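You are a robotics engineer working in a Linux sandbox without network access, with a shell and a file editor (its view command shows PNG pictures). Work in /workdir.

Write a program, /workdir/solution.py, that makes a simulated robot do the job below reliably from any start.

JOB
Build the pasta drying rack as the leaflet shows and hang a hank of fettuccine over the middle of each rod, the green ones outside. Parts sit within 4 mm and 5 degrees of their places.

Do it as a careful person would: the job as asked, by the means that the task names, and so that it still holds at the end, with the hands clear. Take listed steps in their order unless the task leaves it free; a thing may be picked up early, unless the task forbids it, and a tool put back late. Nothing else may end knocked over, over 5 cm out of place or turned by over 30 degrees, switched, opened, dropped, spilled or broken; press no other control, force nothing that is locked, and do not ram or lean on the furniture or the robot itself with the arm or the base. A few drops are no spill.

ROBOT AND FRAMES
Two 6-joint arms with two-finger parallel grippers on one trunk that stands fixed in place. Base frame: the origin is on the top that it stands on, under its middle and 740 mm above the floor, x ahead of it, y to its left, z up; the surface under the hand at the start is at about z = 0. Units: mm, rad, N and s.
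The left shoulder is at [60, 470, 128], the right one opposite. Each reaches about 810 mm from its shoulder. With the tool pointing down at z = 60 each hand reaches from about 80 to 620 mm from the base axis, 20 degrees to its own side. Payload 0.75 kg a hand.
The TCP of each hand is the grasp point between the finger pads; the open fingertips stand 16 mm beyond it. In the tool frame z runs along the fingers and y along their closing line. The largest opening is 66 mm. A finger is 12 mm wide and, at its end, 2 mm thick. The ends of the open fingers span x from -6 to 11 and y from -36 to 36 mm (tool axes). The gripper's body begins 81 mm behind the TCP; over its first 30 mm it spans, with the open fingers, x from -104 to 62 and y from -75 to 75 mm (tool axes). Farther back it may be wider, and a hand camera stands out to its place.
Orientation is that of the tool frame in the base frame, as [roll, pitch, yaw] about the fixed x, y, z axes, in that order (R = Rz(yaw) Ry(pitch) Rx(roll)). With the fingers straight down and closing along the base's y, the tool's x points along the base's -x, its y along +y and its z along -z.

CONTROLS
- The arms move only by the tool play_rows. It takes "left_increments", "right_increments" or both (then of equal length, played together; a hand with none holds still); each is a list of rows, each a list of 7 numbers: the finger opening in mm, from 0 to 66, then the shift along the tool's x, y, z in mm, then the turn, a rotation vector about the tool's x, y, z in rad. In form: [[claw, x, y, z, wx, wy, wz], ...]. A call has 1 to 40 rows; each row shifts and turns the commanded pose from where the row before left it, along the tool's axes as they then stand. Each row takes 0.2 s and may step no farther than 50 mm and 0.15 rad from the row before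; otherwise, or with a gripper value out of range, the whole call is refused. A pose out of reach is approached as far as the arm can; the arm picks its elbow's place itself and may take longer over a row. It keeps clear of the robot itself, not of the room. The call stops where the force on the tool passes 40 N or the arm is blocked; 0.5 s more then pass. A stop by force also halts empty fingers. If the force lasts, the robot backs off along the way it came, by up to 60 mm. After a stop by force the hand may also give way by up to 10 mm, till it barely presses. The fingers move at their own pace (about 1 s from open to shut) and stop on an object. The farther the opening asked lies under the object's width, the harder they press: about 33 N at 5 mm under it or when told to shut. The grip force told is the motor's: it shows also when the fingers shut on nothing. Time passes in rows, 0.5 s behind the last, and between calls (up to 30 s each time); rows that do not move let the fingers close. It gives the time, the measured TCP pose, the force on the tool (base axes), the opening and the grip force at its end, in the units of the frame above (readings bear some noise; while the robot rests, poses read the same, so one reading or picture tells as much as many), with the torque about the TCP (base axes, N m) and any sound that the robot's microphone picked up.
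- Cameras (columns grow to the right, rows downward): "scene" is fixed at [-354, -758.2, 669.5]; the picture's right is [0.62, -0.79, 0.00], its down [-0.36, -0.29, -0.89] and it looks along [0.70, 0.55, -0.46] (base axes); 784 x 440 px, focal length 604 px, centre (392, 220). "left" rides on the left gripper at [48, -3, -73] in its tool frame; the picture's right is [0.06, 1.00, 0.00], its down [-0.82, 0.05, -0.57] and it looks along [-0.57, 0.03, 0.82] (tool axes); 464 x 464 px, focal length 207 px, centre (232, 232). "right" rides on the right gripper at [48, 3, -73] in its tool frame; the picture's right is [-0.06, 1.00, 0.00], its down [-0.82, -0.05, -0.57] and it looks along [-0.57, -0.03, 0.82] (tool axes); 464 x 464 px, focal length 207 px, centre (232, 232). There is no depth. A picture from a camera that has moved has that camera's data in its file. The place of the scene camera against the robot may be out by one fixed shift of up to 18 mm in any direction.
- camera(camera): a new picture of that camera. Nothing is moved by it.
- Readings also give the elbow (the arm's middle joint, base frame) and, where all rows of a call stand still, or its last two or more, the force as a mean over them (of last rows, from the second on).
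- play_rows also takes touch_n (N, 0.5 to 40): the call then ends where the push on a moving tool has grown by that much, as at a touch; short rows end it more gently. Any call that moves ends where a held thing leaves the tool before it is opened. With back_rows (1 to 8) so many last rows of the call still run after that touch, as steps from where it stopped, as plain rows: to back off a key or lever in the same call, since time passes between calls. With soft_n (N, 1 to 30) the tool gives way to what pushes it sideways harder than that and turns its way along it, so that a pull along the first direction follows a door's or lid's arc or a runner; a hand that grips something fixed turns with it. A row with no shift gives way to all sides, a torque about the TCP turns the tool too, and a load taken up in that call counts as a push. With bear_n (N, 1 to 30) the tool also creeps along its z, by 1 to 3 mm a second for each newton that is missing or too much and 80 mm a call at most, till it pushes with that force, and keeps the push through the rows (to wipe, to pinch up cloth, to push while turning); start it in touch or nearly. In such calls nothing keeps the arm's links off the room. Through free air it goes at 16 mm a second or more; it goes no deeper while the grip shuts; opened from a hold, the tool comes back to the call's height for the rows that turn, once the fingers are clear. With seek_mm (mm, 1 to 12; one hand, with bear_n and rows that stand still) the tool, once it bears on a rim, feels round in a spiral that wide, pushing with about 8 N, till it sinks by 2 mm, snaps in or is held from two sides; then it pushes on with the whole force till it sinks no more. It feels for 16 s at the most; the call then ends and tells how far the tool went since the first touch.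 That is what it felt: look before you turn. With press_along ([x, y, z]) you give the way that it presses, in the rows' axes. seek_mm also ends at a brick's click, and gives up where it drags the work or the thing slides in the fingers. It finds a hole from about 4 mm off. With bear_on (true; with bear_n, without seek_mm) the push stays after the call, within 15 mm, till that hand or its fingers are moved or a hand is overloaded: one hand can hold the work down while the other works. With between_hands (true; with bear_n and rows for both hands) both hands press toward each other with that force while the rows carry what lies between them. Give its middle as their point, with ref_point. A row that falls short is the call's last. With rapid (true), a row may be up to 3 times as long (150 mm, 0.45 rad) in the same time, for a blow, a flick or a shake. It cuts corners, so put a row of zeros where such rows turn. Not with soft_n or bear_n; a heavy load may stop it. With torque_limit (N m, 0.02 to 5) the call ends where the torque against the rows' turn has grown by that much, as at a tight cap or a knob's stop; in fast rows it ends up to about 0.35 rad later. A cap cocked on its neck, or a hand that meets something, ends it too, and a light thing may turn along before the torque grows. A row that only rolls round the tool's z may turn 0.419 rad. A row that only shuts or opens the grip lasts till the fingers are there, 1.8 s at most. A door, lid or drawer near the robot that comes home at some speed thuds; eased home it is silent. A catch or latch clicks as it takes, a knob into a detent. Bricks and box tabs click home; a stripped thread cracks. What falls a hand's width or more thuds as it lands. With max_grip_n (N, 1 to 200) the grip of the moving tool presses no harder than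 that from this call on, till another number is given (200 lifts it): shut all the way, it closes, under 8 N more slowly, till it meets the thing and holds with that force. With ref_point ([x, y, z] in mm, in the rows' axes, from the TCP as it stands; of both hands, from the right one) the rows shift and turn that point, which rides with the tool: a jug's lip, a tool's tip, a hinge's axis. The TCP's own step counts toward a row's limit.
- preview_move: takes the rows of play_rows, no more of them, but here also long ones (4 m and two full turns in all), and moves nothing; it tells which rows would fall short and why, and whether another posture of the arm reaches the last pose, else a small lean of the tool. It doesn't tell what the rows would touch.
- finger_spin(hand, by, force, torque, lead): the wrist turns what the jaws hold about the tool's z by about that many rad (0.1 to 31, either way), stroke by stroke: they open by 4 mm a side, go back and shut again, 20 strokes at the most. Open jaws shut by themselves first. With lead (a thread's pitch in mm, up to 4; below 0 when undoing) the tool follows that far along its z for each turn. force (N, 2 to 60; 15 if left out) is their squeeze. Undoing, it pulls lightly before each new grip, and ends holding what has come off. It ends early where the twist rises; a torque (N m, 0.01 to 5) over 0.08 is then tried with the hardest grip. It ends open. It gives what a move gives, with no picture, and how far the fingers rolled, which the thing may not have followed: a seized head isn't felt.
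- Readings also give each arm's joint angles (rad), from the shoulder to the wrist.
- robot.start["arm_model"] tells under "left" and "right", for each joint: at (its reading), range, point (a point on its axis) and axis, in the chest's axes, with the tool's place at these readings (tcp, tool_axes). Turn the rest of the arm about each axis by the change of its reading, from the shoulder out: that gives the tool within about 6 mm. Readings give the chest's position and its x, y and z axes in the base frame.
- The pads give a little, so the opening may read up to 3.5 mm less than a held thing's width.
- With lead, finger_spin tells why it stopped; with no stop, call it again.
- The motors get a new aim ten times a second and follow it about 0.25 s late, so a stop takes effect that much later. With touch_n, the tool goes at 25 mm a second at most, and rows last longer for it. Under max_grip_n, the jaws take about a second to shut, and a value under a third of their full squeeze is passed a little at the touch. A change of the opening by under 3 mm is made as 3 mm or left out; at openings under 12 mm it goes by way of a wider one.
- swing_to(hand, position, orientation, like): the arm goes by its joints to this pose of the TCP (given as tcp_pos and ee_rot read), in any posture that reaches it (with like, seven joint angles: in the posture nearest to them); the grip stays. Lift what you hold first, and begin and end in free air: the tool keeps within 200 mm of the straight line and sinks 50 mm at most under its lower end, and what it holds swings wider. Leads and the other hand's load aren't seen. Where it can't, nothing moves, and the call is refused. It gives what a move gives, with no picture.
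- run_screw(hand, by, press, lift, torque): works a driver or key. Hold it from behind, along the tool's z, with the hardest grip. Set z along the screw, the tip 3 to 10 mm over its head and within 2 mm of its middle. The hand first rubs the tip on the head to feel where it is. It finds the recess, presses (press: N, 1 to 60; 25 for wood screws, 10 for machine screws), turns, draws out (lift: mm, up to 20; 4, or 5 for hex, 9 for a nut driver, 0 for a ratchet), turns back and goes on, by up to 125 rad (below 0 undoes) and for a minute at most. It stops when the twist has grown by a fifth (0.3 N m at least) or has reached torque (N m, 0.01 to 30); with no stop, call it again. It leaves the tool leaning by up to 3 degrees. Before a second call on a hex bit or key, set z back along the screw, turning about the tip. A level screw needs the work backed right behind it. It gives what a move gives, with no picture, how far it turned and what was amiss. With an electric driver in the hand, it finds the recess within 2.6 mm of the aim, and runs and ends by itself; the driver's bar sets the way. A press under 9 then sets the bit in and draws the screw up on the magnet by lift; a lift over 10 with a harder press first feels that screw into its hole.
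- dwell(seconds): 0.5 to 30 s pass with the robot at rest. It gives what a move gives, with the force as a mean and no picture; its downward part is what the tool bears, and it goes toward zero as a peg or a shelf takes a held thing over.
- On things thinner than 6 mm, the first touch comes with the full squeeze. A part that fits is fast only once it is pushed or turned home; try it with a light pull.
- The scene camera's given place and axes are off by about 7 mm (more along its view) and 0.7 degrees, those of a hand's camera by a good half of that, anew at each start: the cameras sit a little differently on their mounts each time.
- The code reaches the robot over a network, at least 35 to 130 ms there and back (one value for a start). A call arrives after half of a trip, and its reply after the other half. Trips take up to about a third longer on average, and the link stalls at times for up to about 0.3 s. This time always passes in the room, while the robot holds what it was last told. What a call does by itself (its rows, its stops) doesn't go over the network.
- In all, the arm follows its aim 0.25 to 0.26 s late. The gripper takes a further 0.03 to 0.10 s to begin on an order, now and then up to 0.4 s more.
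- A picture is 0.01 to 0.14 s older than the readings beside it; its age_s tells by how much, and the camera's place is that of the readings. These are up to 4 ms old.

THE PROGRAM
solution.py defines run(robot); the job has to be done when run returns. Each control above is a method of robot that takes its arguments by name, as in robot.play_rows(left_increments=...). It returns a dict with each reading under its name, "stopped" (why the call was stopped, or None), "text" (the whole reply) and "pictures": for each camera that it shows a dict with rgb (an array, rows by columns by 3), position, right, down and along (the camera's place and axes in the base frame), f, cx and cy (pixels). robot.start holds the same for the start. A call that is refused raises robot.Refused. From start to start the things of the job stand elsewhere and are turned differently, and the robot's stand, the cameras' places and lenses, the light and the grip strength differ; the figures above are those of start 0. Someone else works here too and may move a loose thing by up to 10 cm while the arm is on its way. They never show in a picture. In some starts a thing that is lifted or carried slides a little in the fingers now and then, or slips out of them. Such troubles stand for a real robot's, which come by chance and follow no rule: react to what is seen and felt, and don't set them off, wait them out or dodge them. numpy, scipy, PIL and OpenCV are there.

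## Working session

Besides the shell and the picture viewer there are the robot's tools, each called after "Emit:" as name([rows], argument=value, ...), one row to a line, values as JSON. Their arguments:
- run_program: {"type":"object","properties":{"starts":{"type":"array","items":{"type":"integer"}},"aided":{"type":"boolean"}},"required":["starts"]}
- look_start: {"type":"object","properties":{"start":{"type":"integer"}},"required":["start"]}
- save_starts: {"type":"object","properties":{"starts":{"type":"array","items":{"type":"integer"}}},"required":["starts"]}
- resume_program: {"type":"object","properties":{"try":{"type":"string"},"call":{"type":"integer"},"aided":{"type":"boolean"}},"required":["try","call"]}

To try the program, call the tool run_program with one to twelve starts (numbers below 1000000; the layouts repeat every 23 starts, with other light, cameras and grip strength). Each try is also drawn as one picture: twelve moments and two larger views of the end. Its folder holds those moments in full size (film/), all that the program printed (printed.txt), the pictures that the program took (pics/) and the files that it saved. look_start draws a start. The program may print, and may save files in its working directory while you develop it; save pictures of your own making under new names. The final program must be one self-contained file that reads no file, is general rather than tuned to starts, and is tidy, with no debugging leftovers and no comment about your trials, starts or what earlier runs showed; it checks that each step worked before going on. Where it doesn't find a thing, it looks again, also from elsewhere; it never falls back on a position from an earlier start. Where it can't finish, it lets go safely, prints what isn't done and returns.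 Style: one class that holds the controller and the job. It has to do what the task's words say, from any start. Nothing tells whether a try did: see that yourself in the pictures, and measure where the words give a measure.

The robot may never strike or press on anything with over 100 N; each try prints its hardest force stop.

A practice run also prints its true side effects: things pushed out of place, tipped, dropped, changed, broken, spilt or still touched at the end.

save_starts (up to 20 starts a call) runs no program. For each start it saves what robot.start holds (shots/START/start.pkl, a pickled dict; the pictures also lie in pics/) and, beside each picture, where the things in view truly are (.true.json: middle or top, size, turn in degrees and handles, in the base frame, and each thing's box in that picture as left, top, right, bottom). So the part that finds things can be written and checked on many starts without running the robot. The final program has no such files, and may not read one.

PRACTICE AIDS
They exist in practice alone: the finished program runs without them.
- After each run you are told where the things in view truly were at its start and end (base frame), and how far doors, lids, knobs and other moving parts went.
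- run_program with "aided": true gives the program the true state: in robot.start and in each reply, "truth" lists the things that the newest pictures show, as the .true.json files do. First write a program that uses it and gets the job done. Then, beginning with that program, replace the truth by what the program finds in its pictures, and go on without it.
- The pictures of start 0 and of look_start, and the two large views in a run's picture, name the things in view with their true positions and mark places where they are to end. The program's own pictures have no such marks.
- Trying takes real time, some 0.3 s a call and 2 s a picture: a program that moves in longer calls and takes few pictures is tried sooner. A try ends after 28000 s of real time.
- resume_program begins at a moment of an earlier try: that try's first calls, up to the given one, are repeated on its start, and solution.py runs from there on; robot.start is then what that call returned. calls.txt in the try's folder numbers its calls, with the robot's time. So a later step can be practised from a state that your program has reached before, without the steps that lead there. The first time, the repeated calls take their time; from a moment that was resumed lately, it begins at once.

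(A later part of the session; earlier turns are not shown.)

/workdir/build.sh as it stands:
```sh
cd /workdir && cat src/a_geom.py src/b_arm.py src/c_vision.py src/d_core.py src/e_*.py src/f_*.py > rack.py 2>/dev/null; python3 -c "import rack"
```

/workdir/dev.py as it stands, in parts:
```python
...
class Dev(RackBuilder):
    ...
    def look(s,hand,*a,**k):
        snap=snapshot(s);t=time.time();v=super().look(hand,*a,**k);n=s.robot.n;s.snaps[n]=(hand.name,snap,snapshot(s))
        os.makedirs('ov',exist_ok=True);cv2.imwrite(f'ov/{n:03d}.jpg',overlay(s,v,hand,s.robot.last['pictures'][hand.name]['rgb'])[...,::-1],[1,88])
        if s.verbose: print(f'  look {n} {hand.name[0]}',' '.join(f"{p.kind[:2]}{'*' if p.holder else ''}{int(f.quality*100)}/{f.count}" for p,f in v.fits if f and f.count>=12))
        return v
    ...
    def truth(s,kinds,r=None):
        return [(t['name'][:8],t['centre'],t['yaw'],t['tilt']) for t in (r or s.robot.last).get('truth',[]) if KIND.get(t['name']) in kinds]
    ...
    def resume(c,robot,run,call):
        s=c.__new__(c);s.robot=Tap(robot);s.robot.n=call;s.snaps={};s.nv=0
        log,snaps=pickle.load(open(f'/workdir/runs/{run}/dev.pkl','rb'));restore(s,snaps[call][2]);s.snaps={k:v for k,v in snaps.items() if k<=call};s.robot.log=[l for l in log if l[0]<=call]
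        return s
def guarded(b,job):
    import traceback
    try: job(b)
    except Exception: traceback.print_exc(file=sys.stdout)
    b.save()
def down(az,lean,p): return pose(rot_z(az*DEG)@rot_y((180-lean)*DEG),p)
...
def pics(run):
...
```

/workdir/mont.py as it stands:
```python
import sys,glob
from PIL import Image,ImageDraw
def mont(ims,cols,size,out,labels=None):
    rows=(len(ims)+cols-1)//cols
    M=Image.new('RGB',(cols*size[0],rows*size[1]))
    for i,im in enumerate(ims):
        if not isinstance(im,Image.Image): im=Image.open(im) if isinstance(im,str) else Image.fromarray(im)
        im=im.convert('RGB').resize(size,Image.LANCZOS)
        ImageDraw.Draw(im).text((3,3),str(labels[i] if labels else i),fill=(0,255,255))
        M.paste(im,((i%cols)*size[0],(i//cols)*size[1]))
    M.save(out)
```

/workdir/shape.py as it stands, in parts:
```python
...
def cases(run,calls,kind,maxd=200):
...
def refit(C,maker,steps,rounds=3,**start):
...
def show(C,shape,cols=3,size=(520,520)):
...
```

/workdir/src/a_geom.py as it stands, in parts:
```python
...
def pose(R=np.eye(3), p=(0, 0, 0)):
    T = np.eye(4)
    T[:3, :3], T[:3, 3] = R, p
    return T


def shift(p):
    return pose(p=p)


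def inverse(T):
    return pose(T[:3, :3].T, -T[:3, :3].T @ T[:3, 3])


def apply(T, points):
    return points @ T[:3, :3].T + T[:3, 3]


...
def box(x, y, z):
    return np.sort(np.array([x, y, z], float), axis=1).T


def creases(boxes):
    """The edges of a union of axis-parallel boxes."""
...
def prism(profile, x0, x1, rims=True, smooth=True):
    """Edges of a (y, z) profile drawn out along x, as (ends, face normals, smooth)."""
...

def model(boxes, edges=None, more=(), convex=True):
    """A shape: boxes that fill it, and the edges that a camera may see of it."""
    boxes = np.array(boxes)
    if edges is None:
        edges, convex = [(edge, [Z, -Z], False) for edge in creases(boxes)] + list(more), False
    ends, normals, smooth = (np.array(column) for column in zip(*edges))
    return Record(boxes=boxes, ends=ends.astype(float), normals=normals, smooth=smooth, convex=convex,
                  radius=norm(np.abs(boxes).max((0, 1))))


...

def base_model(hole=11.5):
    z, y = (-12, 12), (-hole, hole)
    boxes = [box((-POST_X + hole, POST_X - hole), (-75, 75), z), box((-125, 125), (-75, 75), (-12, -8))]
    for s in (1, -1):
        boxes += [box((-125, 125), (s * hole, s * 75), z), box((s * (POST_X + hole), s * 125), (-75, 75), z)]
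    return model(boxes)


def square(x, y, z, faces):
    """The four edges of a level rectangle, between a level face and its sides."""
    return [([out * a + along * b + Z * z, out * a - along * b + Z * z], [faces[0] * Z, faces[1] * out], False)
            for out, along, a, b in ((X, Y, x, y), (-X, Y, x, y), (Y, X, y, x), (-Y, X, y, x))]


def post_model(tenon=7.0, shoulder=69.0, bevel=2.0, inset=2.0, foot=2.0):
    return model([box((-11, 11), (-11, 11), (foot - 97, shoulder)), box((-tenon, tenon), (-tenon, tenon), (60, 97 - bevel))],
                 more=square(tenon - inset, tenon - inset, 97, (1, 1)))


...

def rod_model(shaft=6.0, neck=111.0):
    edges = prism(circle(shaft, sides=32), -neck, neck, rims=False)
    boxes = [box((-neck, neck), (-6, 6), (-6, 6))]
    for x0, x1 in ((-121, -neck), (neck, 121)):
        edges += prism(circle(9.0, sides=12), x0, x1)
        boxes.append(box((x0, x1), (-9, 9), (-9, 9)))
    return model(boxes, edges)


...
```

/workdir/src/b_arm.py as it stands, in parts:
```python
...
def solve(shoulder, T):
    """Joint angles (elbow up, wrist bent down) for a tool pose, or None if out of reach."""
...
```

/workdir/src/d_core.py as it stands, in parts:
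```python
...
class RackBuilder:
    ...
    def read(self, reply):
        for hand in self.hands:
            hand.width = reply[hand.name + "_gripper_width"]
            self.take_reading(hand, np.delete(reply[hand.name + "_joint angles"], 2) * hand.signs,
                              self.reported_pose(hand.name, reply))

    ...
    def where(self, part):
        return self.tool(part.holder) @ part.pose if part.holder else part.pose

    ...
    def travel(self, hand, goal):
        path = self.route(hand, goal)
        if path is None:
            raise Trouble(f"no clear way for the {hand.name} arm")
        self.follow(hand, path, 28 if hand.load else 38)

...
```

View /workdir/v/m.png

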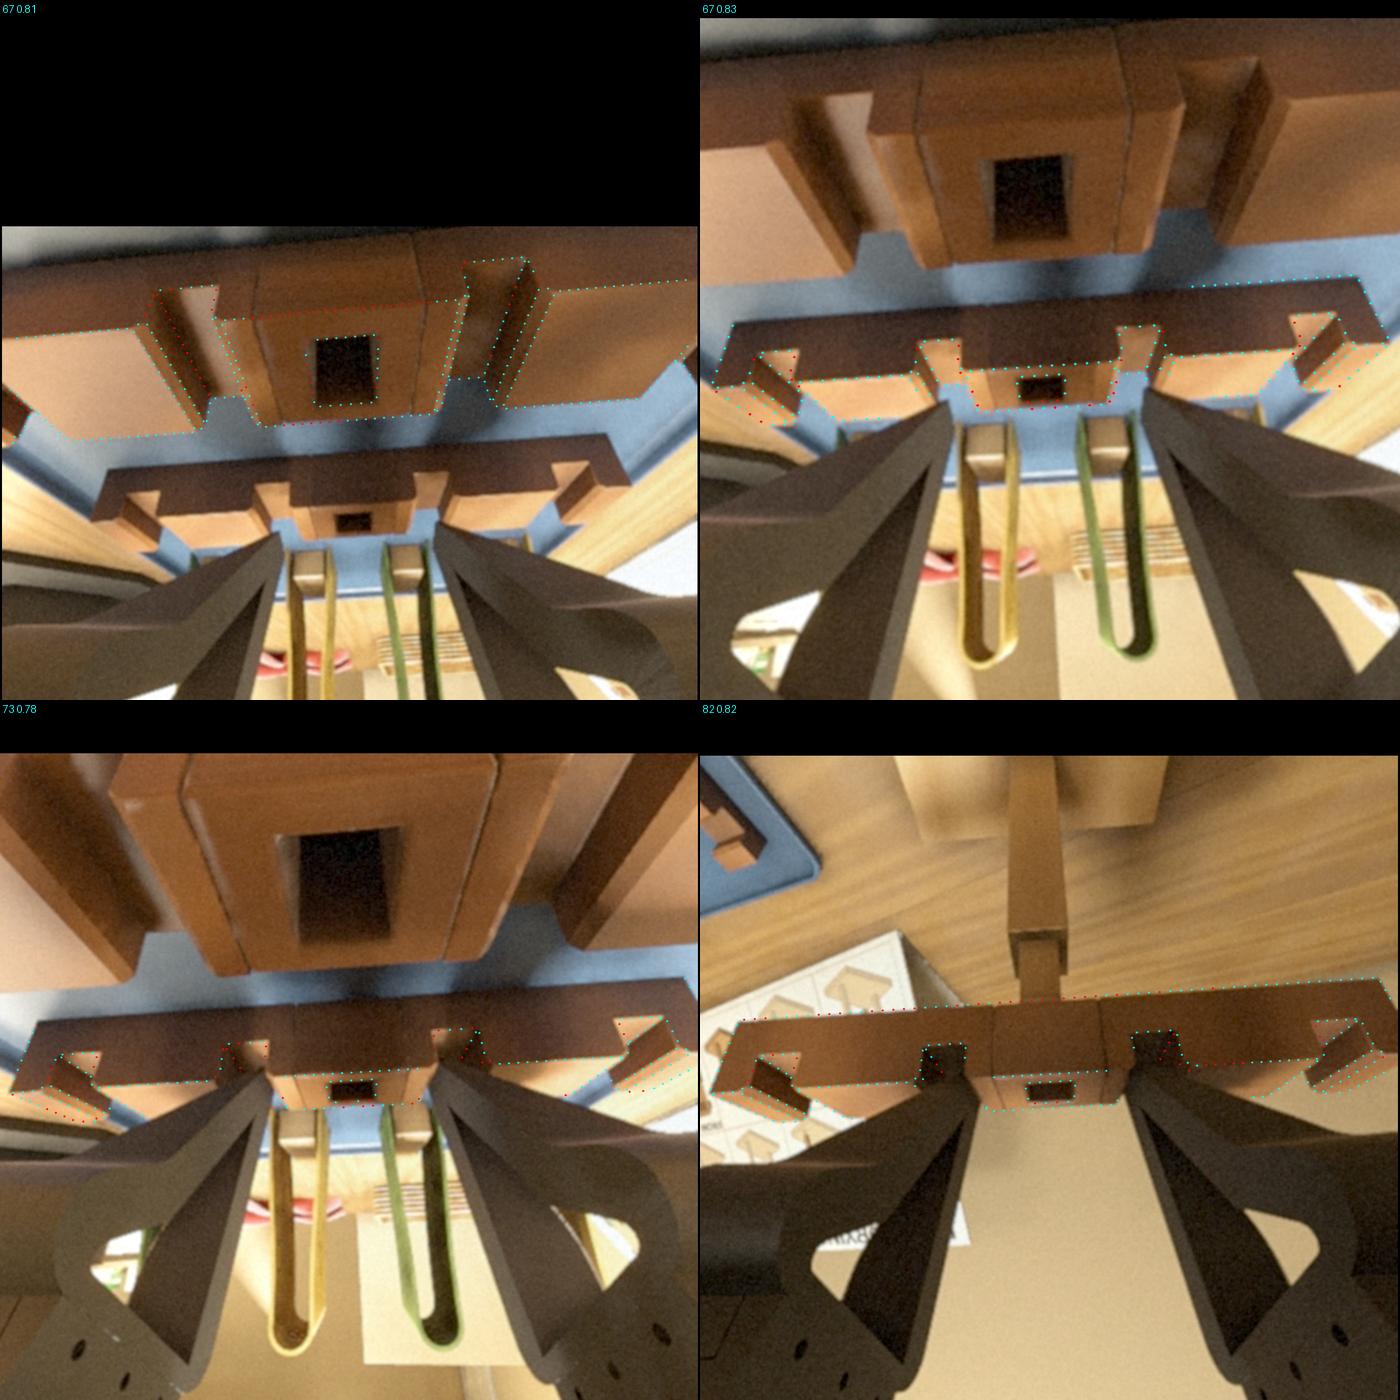

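```bash
cd /workdir; cat > solution.py <<'E'
import sys;sys.path.insert(0,'/workdir')
from dev import *
def run(robot): guarded(Dev.resume(robot,'012_start0',20),job)
def job(b):
    np.set_printoptions(precision=1);b.verbose=1
    H,O=b.hands;post=H.load
    b.travel(H,solve(H.shoulder,shift((330,30,260))@pose(post_R(b,post))@inverse(post.pose)));b.look(H)
    for tip,lean,az in ((-97,90,70),(-97,100,40),(97,80,60)):
        p=apply(b.where(post),tip*Z);T=down(az,lean,p)@shift((-3,0,-35 if tip<0 else -50));q=solve(O.shoulder,T)
        if q is None: print('none');continue
        b.travel(O,q);b.look(O)
def post_R(b,post): return b.where(post)[:3,:3]
E
```

```text
(no output)
```

Emit:
resume_program(try="012_start0", call=20, aided=true)

```text
start 0: the program crashed; ended at 31 s after 0 calls; force stops 0; side effects: dr post0 is still touched; picture: runs/014_start0/film.png
truly, at the start (base frame, mm): drying rack base middle [363.0, -72.0, 12.0], turned 164.0 degrees; rack post middle [425.0, 217.0, 101.0], turned -91.0 degrees; notched arm middle [333.0, -289.0, 17.0], turned -95.0 degrees; rack post middle [424.0, 122.0, 101.0], turned -91.0 degrees; notched arm middle [327.0, -349.0, 17.0], turned -95.0 degrees; drying rod middle [238.0, 199.0, 22.0], turned -91.0 degrees; spinach fettuccine hank middle [229.0, -428.0, 59.0], turned -95.0 degrees; drying rod middle [281.0, 198.0, 22.0], turned -91.0 degrees; egg fettuccine hank middle [289.0, -434.0, 59.0], turned -95.0 degrees; drying rod middle [324.0, 198.0, 22.0], turned -91.0 degrees; egg fettuccine hank middle [408.0, -445.0, 59.0], turned -95.0 degrees; drying rod middle [367.0, 197.0, 22.0], turned -91.0 degrees; spinach fettuccine hank middle [349.0, -439.0, 59.0], turned -95.0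 degrees; pasta tray middle [324.0, -377.0, 12.0], turned -95.0 degrees; rod tray middle [333.0, 198.0, 11.0], turned -91.0 degrees; leaflet middle [616.0, -462.0, 133.0], turned -89.0 degrees
truly, at the end (base frame, mm): drying rack base middle [363.0, -72.0, 12.0], turned 164.0 degrees; rack post middle [457.0, -100.0, 137.0], turned -18.0 degrees; notched arm middle [333.0, -289.0, 17.0], turned -95.0 degrees; rack post middle [424.0, 122.0, 101.0], turned -91.0 degrees; notched arm middle [327.0, -349.0, 17.0], turned -95.0 degrees; drying rod middle [238.0, 199.0, 22.0], turned -91.0 degrees; spinach fettuccine hank middle [229.0, -428.0, 59.0], turned -95.0 degrees; drying rod middle [281.0, 198.0, 22.0], turned -91.0 degrees; egg fettuccine hank middle [289.0, -434.0, 59.0], turned -95.0 degrees; drying rod middle [324.0, 198.0, 22.0], turned -91.0 degrees; egg fettuccine hank middle [408.0, -445.0, 59.0], turned -95.0 degrees; drying rod middle [367.0, 197.0, 22.0], turned -91.0 degrees; spinach fettuccine hank middle [349.0, -439.0, 59.0], turned -95.0 degrees; pasta tray middle [324.0, -377.0, 12.0], turned -95.0 degrees; rod tray middle [333.0, 198.0, 11.0], turned -91.0 degrees; leaflet middle [616.0, -462.0, 133.0], turned -89.0 degrees
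Traceback (most recent call last):
  File "solution.py", line 3, in run
    def run(robot): guarded(Dev.resume(robot,'012_start0',20),job)
                            ~~~~~~~~~~^^^^^^^^^^^^^^^^^^^^^^^
  File "/workdir/dev.py", line 55, in resume
    log,snaps=pickle.load(open(f'/workdir/runs/{run}/dev.pkl','rb'));restore(s,snaps[call][2]);s.snaps={k:v for k,v in snaps.items() if k<=call};s.robot.log=[l for l in log if l[0]<=call]
                                                                               ~~~~~^^^^^^
KeyError: 20
```

```bash
cd /workdir; sed -i "s/'012_start0',20/'012_start0',19/" solution.py
```

```text
(no output)
```

Emit:
resume_program(try="012_start0", call=19, aided=true)

```text
start 0: the program ran to its end; ended at 27 s after 2 calls; force stops 0; side effects: dr post0 is still touched; picture: runs/015_start0/film.png
truly, at the start (base frame, mm): drying rack base middle [363.0, -72.0, 12.0], turned 164.0 degrees; rack post middle [425.0, 217.0, 101.0], turned -91.0 degrees; notched arm middle [333.0, -289.0, 17.0], turned -95.0 degrees; rack post middle [424.0, 122.0, 101.0], turned -91.0 degrees; notched arm middle [327.0, -349.0, 17.0], turned -95.0 degrees; drying rod middle [238.0, 199.0, 22.0], turned -91.0 degrees; spinach fettuccine hank middle [229.0, -428.0, 59.0], turned -95.0 degrees; drying rod middle [281.0, 198.0, 22.0], turned -91.0 degrees; egg fettuccine hank middle [289.0, -434.0, 59.0], turned -95.0 degrees; drying rod middle [324.0, 198.0, 22.0], turned -91.0 degrees; egg fettuccine hank middle [408.0, -445.0, 59.0], turned -95.0 degrees; drying rod middle [367.0, 197.0, 22.0], turned -91.0 degrees; spinach fettuccine hank middle [349.0, -439.0, 59.0], turned -95.0 degrees; pasta tray middle [324.0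, -377.0, 12.0], turned -95.0 degrees; rod tray middle [333.0, 198.0, 11.0], turned -91.0 degrees; leaflet middle [616.0, -462.0, 133.0], turned -89.0 degrees
truly, at the end (base frame, mm): drying rack base middle [363.0, -72.0, 12.0], turned 164.0 degrees; rack post middle [332.0, 37.0, 259.0], turned -91.0 degrees; notched arm middle [333.0, -289.0, 17.0], turned -95.0 degrees; rack post middle [424.0, 122.0, 101.0], turned -91.0 degrees; notched arm middle [327.0, -349.0, 17.0], turned -95.0 degrees; drying rod middle [238.0, 199.0, 22.0], turned -91.0 degrees; spinach fettuccine hank middle [229.0, -428.0, 59.0], turned -95.0 degrees; drying rod middle [281.0, 198.0, 22.0], turned -91.0 degrees; egg fettuccine hank middle [289.0, -434.0, 59.0], turned -95.0 degrees; drying rod middle [324.0, 198.0, 22.0], turned -91.0 degrees; egg fettuccine hank middle [408.0, -445.0, 59.0], turned -95.0 degrees; drying rod middle [367.0, 197.0, 22.0], turned -91.0 degrees; spinach fettuccine hank middle [349.0, -439.0, 59.0], turned -95.0 degrees; pasta tray middle [324.0, -377.0, 12.0], turned -95.0 degrees; rod tray middle [333.0, 198.0, 11.0], turned -91.0 degrees; leaflet middle [616.0, -462.0, 133.0], turned -89.0 degrees
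  look 21 l ba97/55 ba83/34 po*90/129
none
none
none
```

```bash
cd /workdir; python3 -c "
from mont import *
import glob
f=sorted(glob.glob('runs/015_start0/ov/*.jpg'))[1:];print(f)
mont(f,3,(620,620),'v/m.png',[x[-7:-4] for x in f])"
```

```text
[]Traceback (most recent call last):
    fh = fp.fileno()
         ^^^^^^^^^
AttributeError: '_idat' object has no attribute 'fileno'

During handling of the above exception, another exception occurred:

Traceback (most recent call last):
  File "<string>", line 5, in <module>
    mont(f,3,(620,620),'v/m.png',[x[-7:-4] for x in f])
    ~~~~^^^^^^^^^^^^^^^^^^^^^^^^^^^^^^^^^^^^^^^^^^^^^^^
  File "/workdir/mont.py", line 11, in mont
    M.save(out)
    ~~~~~~^^^^^
ValueError: cannot write empty image
```

View /workdir/v/m.png

```bash
cd /workdir; cat > solution.py <<'E'
import sys;sys.path.insert(0,'/workdir')
from dev import *
def run(robot): guarded(Dev.resume(robot,'012_start0',19),job)
def job(b):
    np.set_printoptions(precision=1);b.verbose=2
    H,O=b.hands;post=H.load
    b.travel(H,solve(H.shoulder,shift((330,0,230))@pose(b.where(post)[:3,:3])@inverse(post.pose)));b.look(H);print(b.where(post)[:3,3],b.truth(['post']))
    for tip,lean,az,d in ((-97,60,70,(0,0,-45)),(-97,65,45,(25,0,-45)),(97,45,60,(0,0,-45))):
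        p=apply(b.where(post),tip*Z);T=down(az,lean,p)@shift(d);q=solve(O.shoulder,T)
        if q is None: print('none');continue
        b.travel(O,q);b.look(O);print(b.where(post)[:3,3],b.truth(['post']))
E
```

```text
(no output)
```

Emit:
resume_program(try="012_start0", call=19, aided=true)

```text
start 0: the program ran to its end; ended at 39 s after 6 calls; force stops 0; side effects: dr post0 is still touched; picture: runs/016_start0/film.png
truly, at the start (base frame, mm): drying rack base middle [363.0, -72.0, 12.0], turned 164.0 degrees; rack post middle [425.0, 217.0, 101.0], turned -91.0 degrees; notched arm middle [333.0, -289.0, 17.0], turned -95.0 degrees; rack post middle [424.0, 122.0, 101.0], turned -91.0 degrees; notched arm middle [327.0, -349.0, 17.0], turned -95.0 degrees; drying rod middle [238.0, 199.0, 22.0], turned -91.0 degrees; spinach fettuccine hank middle [229.0, -428.0, 59.0], turned -95.0 degrees; drying rod middle [281.0, 198.0, 22.0], turned -91.0 degrees; egg fettuccine hank middle [289.0, -434.0, 59.0], turned -95.0 degrees; drying rod middle [324.0, 198.0, 22.0], turned -91.0 degrees; egg fettuccine hank middle [408.0, -445.0, 59.0], turned -95.0 degrees; drying rod middle [367.0, 197.0, 22.0], turned -91.0 degrees; spinach fettuccine hank middle [349.0, -439.0, 59.0], turned -95.0 degrees; pasta tray middle [324.0, -377.0, 12.0], turned -95.0 degrees; rod tray middle [333.0, 198.0, 11.0], turned -91.0 degrees; leaflet middle [616.0, -462.0, 133.0], turned -89.0 degrees
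truly, at the end (base frame, mm): drying rack base middle [363.0, -72.0, 12.0], turned 164.0 degrees; rack post middle [331.0, 6.0, 229.0], turned -90.0 degrees; notched arm middle [333.0, -289.0, 17.0], turned -95.0 degrees; rack post middle [424.0, 122.0, 101.0], turned -91.0 degrees; notched arm middle [327.0, -349.0, 17.0], turned -95.0 degrees; drying rod middle [238.0, 199.0, 22.0], turned -91.0 degrees; spinach fettuccine hank middle [229.0, -428.0, 59.0], turned -95.0 degrees; drying rod middle [281.0, 198.0, 22.0], turned -91.0 degrees; egg fettuccine hank middle [289.0, -434.0, 59.0], turned -95.0 degrees; drying rod middle [324.0, 198.0, 22.0], turned -91.0 degrees; egg fettuccine hank middle [408.0, -445.0, 59.0], turned -95.0 degrees; drying rod middle [367.0, 197.0, 22.0], turned -91.0 degrees; spinach fettuccine hank middle [349.0, -439.0, 59.0], turned -95.0 degrees; rod tray middle [333.0, 198.0, 11.0], turned -91.0 degrees
  move 20 l by [ 101. -213.   88.] miss [-2.3 -0.9  2.6] [  0. -11.  -3.]
  look 21 l ba97/59 ba82/36 ba91/32 po*86/129
[329.3   4.4 231.3] [('rack pos', [331.0, 6.0, 231.0], -90.0, 1), ('rack pos', [424.0, 122.0, 101.0], -91.0, 0)]
none
  move 22 r by [141.  44. -66.] miss [ 2.4  2.8 -1.8] [1. 3. 6.]
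  look 23 r ba96/69 ro92/51 ro78/62 ro54/64 ro56/63 ro54/65 po*20/127 po73/56
[329.3   3.  230.4] [('rack pos', [331.0, 6.0, 230.0], -90.0, 1), ('rack pos', [424.0, 122.0, 101.0], -91.0, 0)]
  move 24 r by [ 14. -18. 232.] miss [ 0.2 -0.6  0.6] [-6.  0. -3.]
  look 25 r ro95/22 ro86/31 ro79/35 ro93/25 po*76/109
[328.7   3.7 232.6] [('rack pos', [331.0, 6.0, 229.0], -90.0, 1), ('rack pos', [424.0, 122.0, 101.0], -91.0, 0)]
```

```bash
cd /workdir; python3 -c "
from mont import *
import glob
f=sorted(glob.glob('runs/016_start0/ov/*.jpg'))[1:];print(f)
mont(f,3,(620,620),'v/m.png',[x[-7:-4] for x in f])" 2>&1 | tail -1
```

```text
['runs/016_start0/ov/023.jpg', 'runs/016_start0/ov/025.jpg']
```

View /workdir/v/m.png

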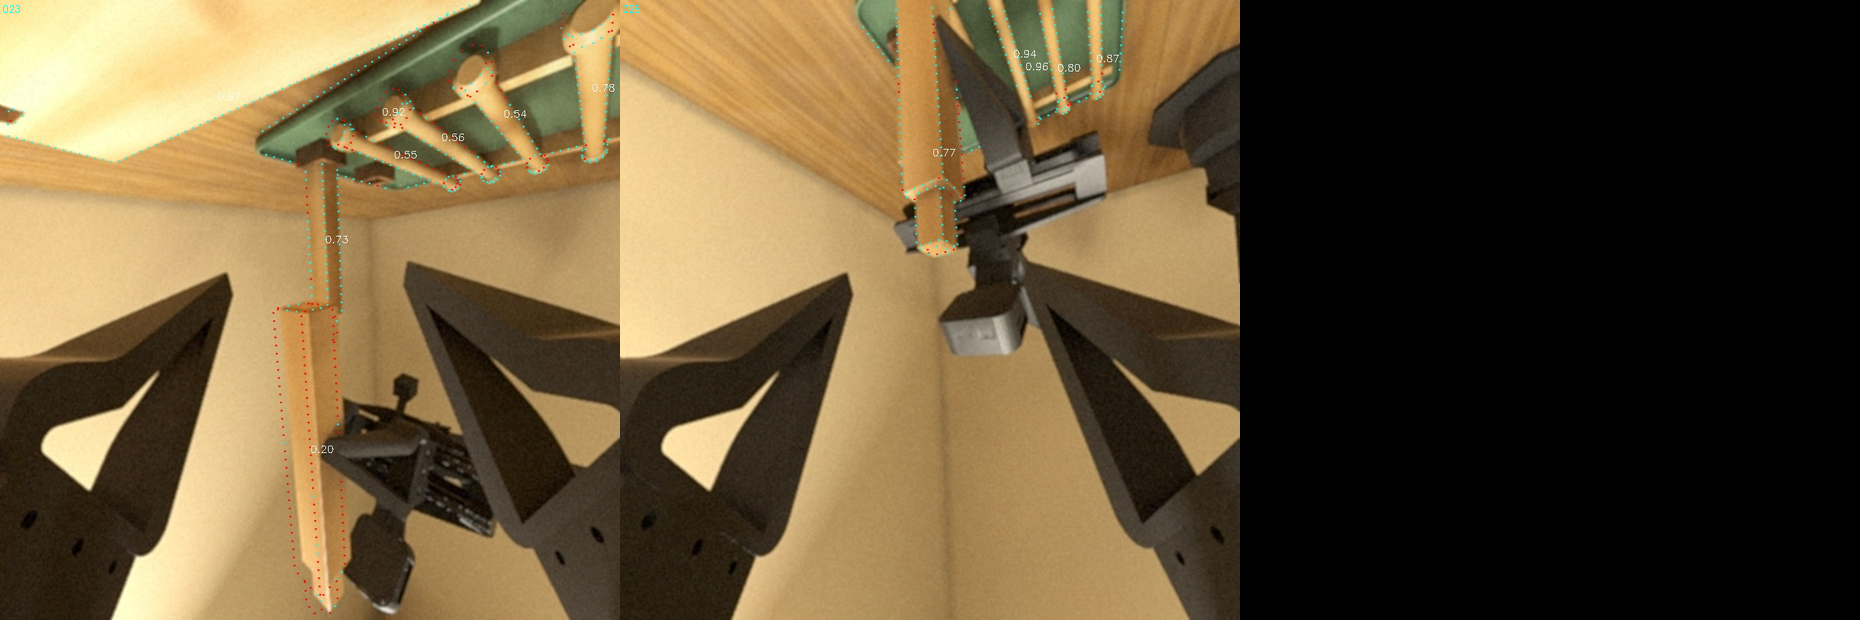

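```bash
cd /workdir; python3 - <<'E'
from dev import *
from mont import *
P,log,snaps=pics('016_start0')
g=lambda n,y0,y1,x0,x1:P[n]['rgb'][y0:y1,x0:x1]
mont([g(23,205,265,200,260),g(25,135,195,207,267)],2,(500,500),'v/m.png')
E
```

```text
(no output)
```

View /workdir/v/m.png

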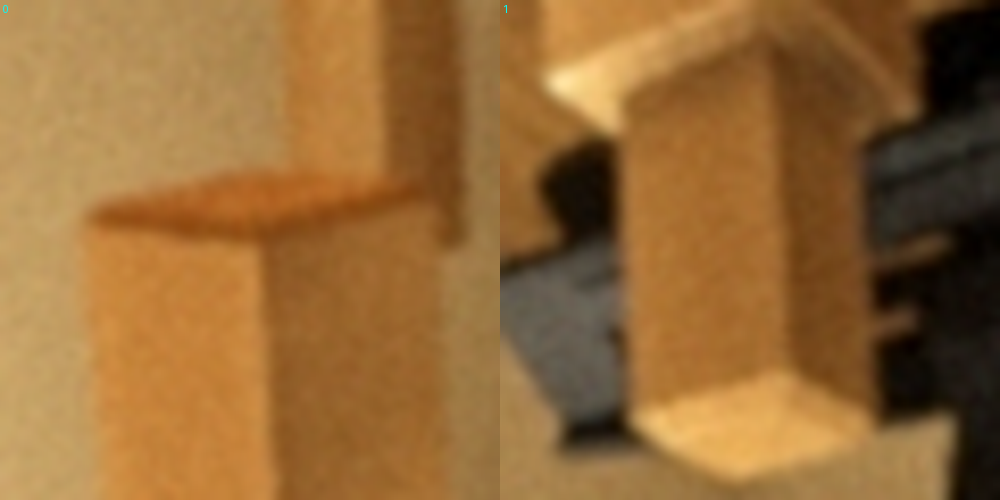

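```bash
cd /workdir; python3 - <<'E'
s=open('src/a_geom.py').read()
old=s[s.index("def post_model("):s.index("def rod_model(")]
new='''def post_model(tenon=6.9, shoulder=69.0, half=10.95):
    return model([box((-half, half), (-half, half), (-97, shoulder)), box((-tenon, tenon), (-tenon, tenon), (60, 97))])


def bar_model(hole=7.4, notch=6.3, depth=12.0, lip=2.1, flare=2.1, inner=30.3, outer=80.9, side=11.0, low=-13.0, end=98.0):
    floor, top = 13 - depth, []
    boxes = [box((-side, side), (s * hole, s * end), (low, floor)) for s in (1, -1)]
    boxes += [box((s * hole, s * side), (-hole, hole), (low, 13)) for s in (1, -1)]
    for y in (outer, inner, -inner, -outer):
        wall = np.array([(notch + flare, 13), (notch, 13 - lip), (notch, floor)])
        top += [*(wall + [y, 0]), *(wall[::-1] * [-1, 1] + [y, 0])]
    for s in (1, -1):
        for inset, z in ((notch, 13 - lip), (notch + flare, 13)):
            spans = (hole, inner - inset), (inner + inset, outer - inset), (outer + inset, end)
            boxes += [box((-side, side), (s * y0, s * y1), (floor, z)) for y0, y1 in spans]
    profile = np.array([(end, low), (end, 13), *top, (-end, 13), (-end, low), (end, low)])
    edges = prism(profile, -side, side, smooth=False) + square(hole, 13) + square(hole, low)
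    return model(boxes, edges, convex=False)


'''
s=s.replace(old,new)
old=s[s.index("def square("):s.index("def post_model(")]
s=s.replace(old,'''def square(half, z):
    """The rim of a square hole in a level face."""
    return [([(out + along) * half + Z * z, (out - along) * half + Z * z], [Z * np.sign(z)] * 2, False)
            for out, along in ((X, Y), (-X, Y), (Y, X), (-Y, X))]


''')
s=s.replace("def model(boxes, edges=None, more=(), convex=True)","def model(boxes, edges=None, convex=True)").replace("creases(boxes)] + list(more), False","creases(boxes)], False").replace("def base_model(hole=11.5)","def base_model(hole=11.3)")
open('src/a_geom.py','w').write(s)
E
sh build.sh; cat > t.py <<'E'
from shape import *
C=cases('012_start0',[65,67,73,76,82,99,88],'bar',230)
sh=refit(C,bar_model,dict(side=.6,low=.6,hole=.5,notch=.4,depth=.6,lip=.6,flare=.6,inner=.5,outer=.5),4)
show([C[i] for i in (2,3,5,len(C)-2)],sh,2,(600,600))
E
time python3 t.py
```

```text
10 0.5956903970372807
0.696 {'hole': 7.4, 'notch': 6.3, 'depth': 12.0, 'lip': 2.1, 'flare': 2.1, 'inner': 30.3, 'outer': 80.9, 'side': 12.2, 'low': -12.4, 'end': 98.0}
0.713 {'hole': 7.4, 'notch': 6.3, 'depth': 11.7, 'lip': 2.1, 'flare': 2.1, 'inner': 30.3, 'outer': 80.65, 'side': 11.9, 'low': -12.4, 'end': 98.0}
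0.719 {'hole': 7.4, 'notch': 6.3, 'depth': 11.85, 'lip': 2.1, 'flare': 2.1, 'inner': 30.18, 'outer': 80.53, 'side': 11.9, 'low': -12.25, 'end': 98.0}
0.727 {'hole': 7.34, 'notch': 6.35, 'depth': 11.85, 'lip': 2.1, 'flare': 2.02, 'inner': 30.18, 'outer': 80.59, 'side': 11.9, 'low': -12.32, 'end': 98.0}
real	0m28.319s
user	0m38.157s
sys	0m0.212s
```

View /workdir/v/m.png

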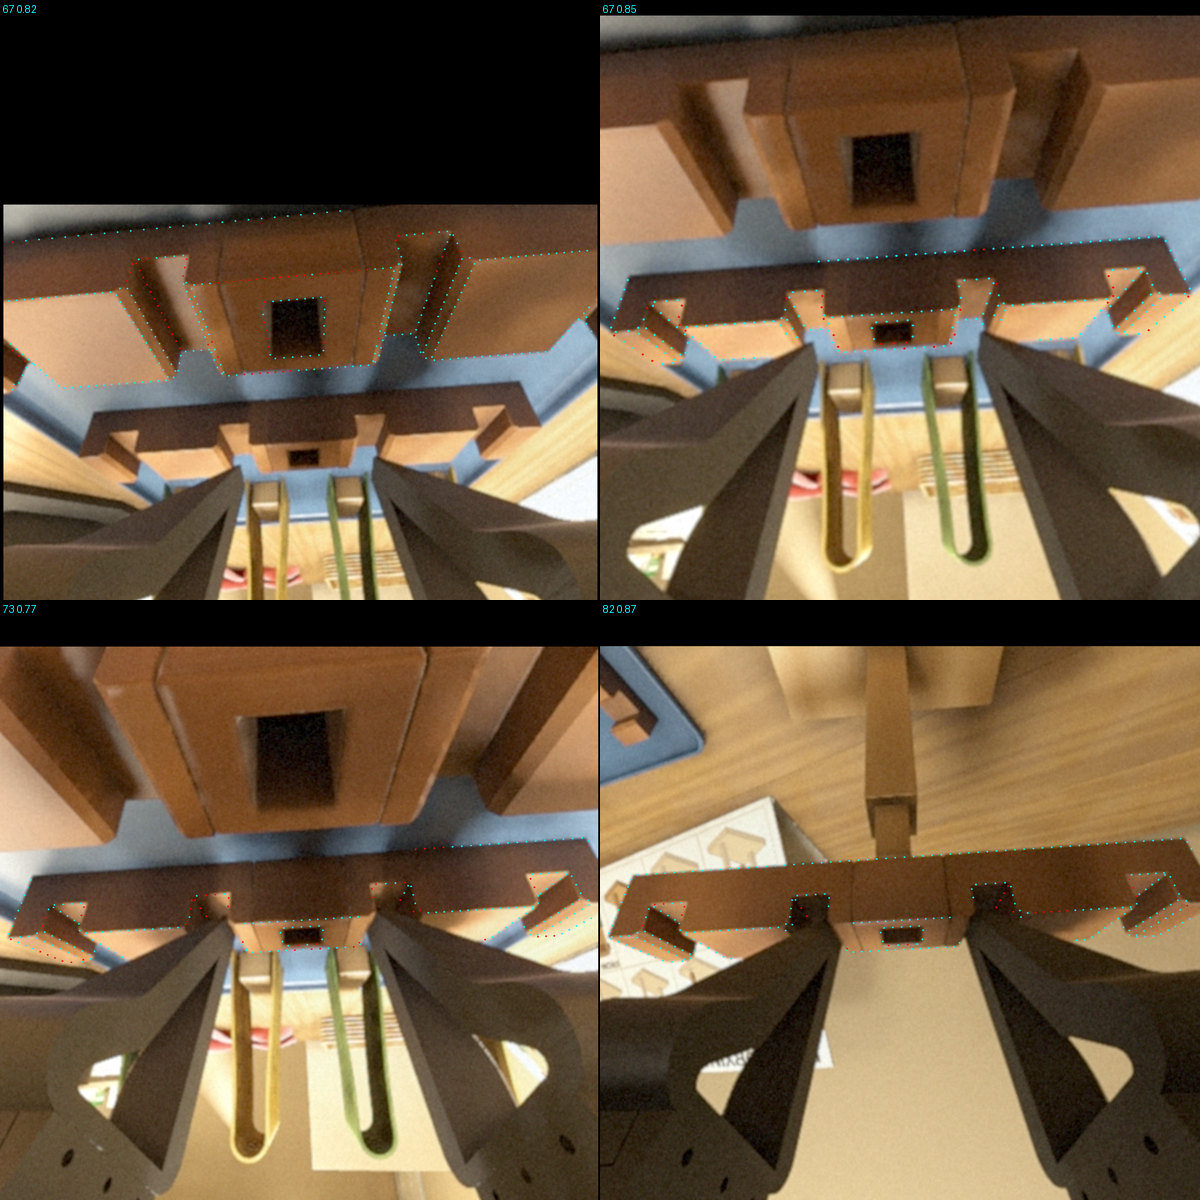

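```bash
cd /workdir && ls && cat build.sh && wc -l src/*.py dev.py exp_job.py plan0.py && cat src/a_geom.py
```

```text
__pycache__
build.sh
cal0.pkl
cal0.py
cal1.pkl
cal1.py
cal2.py
dev.py
exp_job.py
exp_post.py
fing.pkl
fing.py
fr.py
fr2.py
kin.py
kin0.py
lay.py
mont.py
pics
plan0.py
rack.py
reach.py
runs
shape.py
shots
solution.py
src
start0
t.py
v
vis0.py
cd /workdir && cat src/a_geom.py src/b_arm.py src/c_vision.py src/d_core.py src/e_*.py src/f_*.py > rack.py 2>/dev/null; python3 -c "import rack"
  234 src/a_geom.py
  180 src/b_arm.py
  159 src/c_vision.py
  352 src/d_core.py
   95 src/e_plan.py
   93 src/f_job.py
   74 dev.py
   25 exp_job.py
   35 plan0.py
 1247 total
"""Builds the pasta drying rack and hangs the fettuccine on it.

The hand cameras do all the measuring: edge models of the parts are fitted to each
picture, and one Kalman filter holds the parts' poses together with the errors of the
arms and of the camera mounts. Units are mm and rad; poses are 4 x 4 matrices, and small
motions are twists (shift, turn).
"""
from types import SimpleNamespace as Record

import cv2
import numpy as np
from scipy.spatial.transform import Rotation

X, Y, Z = np.eye(3)
DEG = np.pi / 180
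norm = np.linalg.norm


# ---------------------------------------------------------------- rigid motions

def rot_x(a):
    c, s = np.cos(a), np.sin(a)
    return np.array([[1, 0, 0], [0, c, -s], [0, s, c]])


def rot_y(a):
    c, s = np.cos(a), np.sin(a)
    return np.array([[c, 0, s], [0, 1, 0], [-s, 0, c]])


def rot_z(a):
    c, s = np.cos(a), np.sin(a)
    return np.array([[c, -s, 0], [s, c, 0], [0, 0, 1]])


def pose(R=np.eye(3), p=(0, 0, 0)):
    T = np.eye(4)
    T[:3, :3], T[:3, 3] = R, p
    return T


def shift(p):
    return pose(p=p)


def inverse(T):
    return pose(T[:3, :3].T, -T[:3, :3].T @ T[:3, 3])


def apply(T, points):
    return points @ T[:3, :3].T + T[:3, 3]


def motion(twist):
    return pose(Rotation.from_rotvec(twist[3:]).as_matrix(), twist[:3])


def twist_between(A, B):
    D = inverse(A) @ B
    return np.r_[D[:3, 3], Rotation.from_matrix(D[:3, :3]).as_rotvec()]


def adjoint(T):
    R = T[:3, :3]
    return np.block([[R, np.cross(T[:3, 3], R.T).T], [np.zeros((3, 3)), R]])


def unit(v):
    return v / np.maximum(norm(v, axis=-1, keepdims=True), 1e-9)


def level_pose(p, along):
    """The pose at p whose x runs along the given way and whose y is level."""
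    x = unit(along)
    y = unit(np.cross(Z, x))
    return pose(np.c_[x, y, np.cross(x, y)], p)


def tilt_of(T):
    return np.arccos(np.clip(T[2, 2], -1, 1))


def spread(T, level, height, tilt, yaw):
    """Covariance, in the axes of pose T, of deviations given in the base's axes."""
    R = np.kron(np.eye(2), T[:3, :3])
    return R.T @ np.diag(np.square([level, level, height, tilt * DEG, tilt * DEG, yaw * DEG])) @ R


# ---------------------------------------------------------------- part models

def box(x, y, z):
    return np.sort(np.array([x, y, z], float), axis=1).T


def creases(boxes):
    """The edges of a union of axis-parallel boxes."""
    grid = [np.unique(boxes[:, :, a]) for a in range(3)]
    cells = np.stack(np.meshgrid(*[(g[1:] + g[:-1]) / 2 for g in grid], indexing="ij"), -1)[..., None, :]
    full = np.pad(((cells > boxes[:, 0]) & (cells < boxes[:, 1])).all(-1).any(-1), 1).astype(int)
    edges = []
    for a in range(3):
        b, c = (a + 1) % 3, (a + 2) % 3
        f = full.transpose(a, b, c)
        crease = (f[:, 1:, 1:] + f[:, 1:, :-1] + f[:, :-1, 1:] + f[:, :-1, :-1]) % 2
        change = np.diff(crease, axis=0)
        for j, k in zip(*np.nonzero(crease.any(0))):
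            for ends in zip(np.flatnonzero(change[:, j, k] > 0), np.flatnonzero(change[:, j, k] < 0)):
                edge = np.zeros((2, 3))
                edge[:, a], edge[:, b], edge[:, c] = grid[a][list(ends)], grid[b][j], grid[c][k]
                edges.append(edge)
    return np.array(edges)


def prism(profile, x0, x1, rims=True, smooth=True):
    """Edges of a (y, z) profile drawn out along x, as (ends, face normals, smooth)."""
    step = np.diff(profile, axis=0)
    normals = unit(np.c_[np.zeros(len(step)), step[:, 1], -step[:, 0]])
    edges = []
    for i, normal in enumerate(normals):
        if i or np.allclose(profile[0], profile[-1]):
            edges.append(([[x0, *profile[i]], [x1, *profile[i]]], [normals[i - 1], normal], smooth))
        for x, face in ((x0, -X), (x1, X)) if rims else ():
            edges.append(([[x, *profile[i]], [x, *profile[i + 1]]], [normal, face], False))
    return edges


def circle(radius, start=0.0, end=360.0, sides=16):
    angles = np.linspace(start, end, sides + 1) * DEG
    return radius * np.c_[np.cos(angles), np.sin(angles)]


def model(boxes, edges=None, convex=True):
    """A shape: boxes that fill it, and the edges that a camera may see of it."""
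    boxes = np.array(boxes)
    if edges is None:
        edges, convex = [(edge, [Z, -Z], False) for edge in creases(boxes)], False
    ends, normals, smooth = (np.array(column) for column in zip(*edges))
    return Record(boxes=boxes, ends=ends.astype(float), normals=normals, smooth=smooth, convex=convex,
                  radius=norm(np.abs(boxes).max((0, 1))))


POST_X = 95.0
NOTCH_Y = (-80.0, -30.0, 30.0, 80.0)


def base_model(hole=11.3):
    z, y = (-12, 12), (-hole, hole)
    boxes = [box((-POST_X + hole, POST_X - hole), (-75, 75), z), box((-125, 125), (-75, 75), (-12, -8))]
    for s in (1, -1):
        boxes += [box((-125, 125), (s * hole, s * 75), z), box((s * (POST_X + hole), s * 125), (-75, 75), z)]
    return model(boxes)


def square(half, z):
    """The rim of a square hole in a level face."""
    return [([(out + along) * half + Z * z, (out - along) * half + Z * z], [Z * np.sign(z)] * 2, False)
            for out, along in ((X, Y), (-X, Y), (Y, X), (-Y, X))]


def post_model(tenon=6.9, shoulder=69.0, half=10.95):
    return model([box((-half, half), (-half, half), (-97, shoulder)), box((-tenon, tenon), (-tenon, tenon), (60, 97))])


def bar_model(hole=7.4, notch=6.3, depth=12.0, lip=2.1, flare=2.1, inner=30.3, outer=80.9, side=11.0, low=-13.0, end=98.0):
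    floor, top = 13 - depth, []
    boxes = [box((-side, side), (s * hole, s * end), (low, floor)) for s in (1, -1)]
    boxes += [box((s * hole, s * side), (-hole, hole), (low, 13)) for s in (1, -1)]
    for y in (outer, inner, -inner, -outer):
        wall = np.array([(notch + flare, 13), (notch, 13 - lip), (notch, floor)])
        top += [*(wall + [y, 0]), *(wall[::-1] * [-1, 1] + [y, 0])]
    for s in (1, -1):
        for inset, z in ((notch, 13 - lip), (notch + flare, 13)):
            spans = (hole, inner - inset), (inner + inset, outer - inset), (outer + inset, end)
            boxes += [box((-side, side), (s * y0, s * y1), (floor, z)) for y0, y1 in spans]
    profile = np.array([(end, low), (end, 13), *top, (-end, 13), (-end, low), (end, low)])
    edges = prism(profile, -side, side, smooth=False) + square(hole, 13) + square(hole, low)
    return model(boxes, edges, convex=False)


def rod_model(shaft=6.0, neck=111.0):
    edges = prism(circle(shaft, sides=32), -neck, neck, rims=False)
    boxes = [box((-neck, neck), (-6, 6), (-6, 6))]
    for x0, x1 in ((-121, -neck), (neck, 121)):
        edges += prism(circle(9.0, sides=12), x0, x1)
        boxes.append(box((x0, x1), (-9, 9), (-9, 9)))
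    return model(boxes, edges)


def hank_model(bend=8.7, foot=15.0, half=25.0, wall=1.5, low=-48.0):
    def profile(inset):
        arch = circle(bend - inset, 4, 176, 6) + [0, 55 - bend]
        return np.vstack([[foot - inset, low], arch, [inset - foot, low]])
    lining = [(ends, [faces[1]] * 2, False) for ends, faces, smooth in prism(profile(wall), -half, half) if not smooth]
    boxes = [box((-25, 25), (-w, w), z) for w, z in ((9.5, (25, 55)), (12, (-15, 25)), (15, (-55, -15)))]
    return model(boxes, prism(profile(0), -half, half) + lining)


def tray_model(length, width, top, fittings, rim=9.0, foot=2.5, corner=16.0):
    """A tray is fitted by its outline alone: the rim's far sides and the foot's near ones."""
    x, y = length / 2, width / 2
    edges = []
    for out, along, reach, span in ((X, Y, x, y), (-X, Y, x, y), (Y, X, y, x), (-Y, X, y, x)):
        side = np.outer((-1, 1), along * (span - corner))
        face = unit(out * rim - Z * foot)
        edges.append((side + out * reach + Z * (rim - top / 2), [face, Z], True))
        edges.append((side + out * (reach - foot) - Z * top / 2, [face, -Z], True))
    boxes = [box((-x, x), (-y, y), (0, 4))] + fittings
    for s in (1, -1):
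        boxes += [box((s * (x - 6), s * x), (-y, y), (0, rim)), box((-x, x), (s * (y - 6), s * y), (0, rim))]
    return model(np.array(boxes) - Z * top / 2, edges)


ROD_TRAY_FITTINGS = ([box((x - 5, x + 5), (-115, 54), (4, 16)) for x in (-95, 95)]
                     + [box((x - 17, x + 17), (75, 109), (4, 22)) for x in (-20, 75)])
PASTA_TRAY_FITTINGS = [box((42, 78), (y - 9, y + 9), (4, 24)) for y in (-90, -30, 30, 90)]
MODELS = {"base": base_model(), "post": post_model(), "bar": bar_model(), "rod": rod_model(),
          "yellow hank": hank_model(), "green hank": hank_model(),
          "rod tray": tray_model(270, 250, 22, ROD_TRAY_FITTINGS),
          "pasta tray": tray_model(250, 250, 24, PASTA_TRAY_FITTINGS)}


def hidden(boxes, eye, points):
    """Which of the points one of the boxes hides from the eye."""
    ray = points - eye
    ray = np.where(np.abs(ray) < 1e-9, 1e-9, ray)[:, None]
    t0, t1 = (boxes[:, 0] + 0.05 - eye) / ray, (boxes[:, 1] - 0.05 - eye) / ray
    enter, leave = np.minimum(t0, t1).max(-1), np.maximum(t0, t1).min(-1)
    return ((enter < leave) & (leave > 0) & (enter < 1)).any(1)


def distance(boxes, points):
    """Signed distance of each point from the nearest of the boxes."""
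    d = np.maximum(boxes[:, 0] - points[:, None], points[:, None] - boxes[:, 1])
    return (norm(np.maximum(d, 0), axis=-1) + np.minimum(d.max(-1), 0)).min(1)
```

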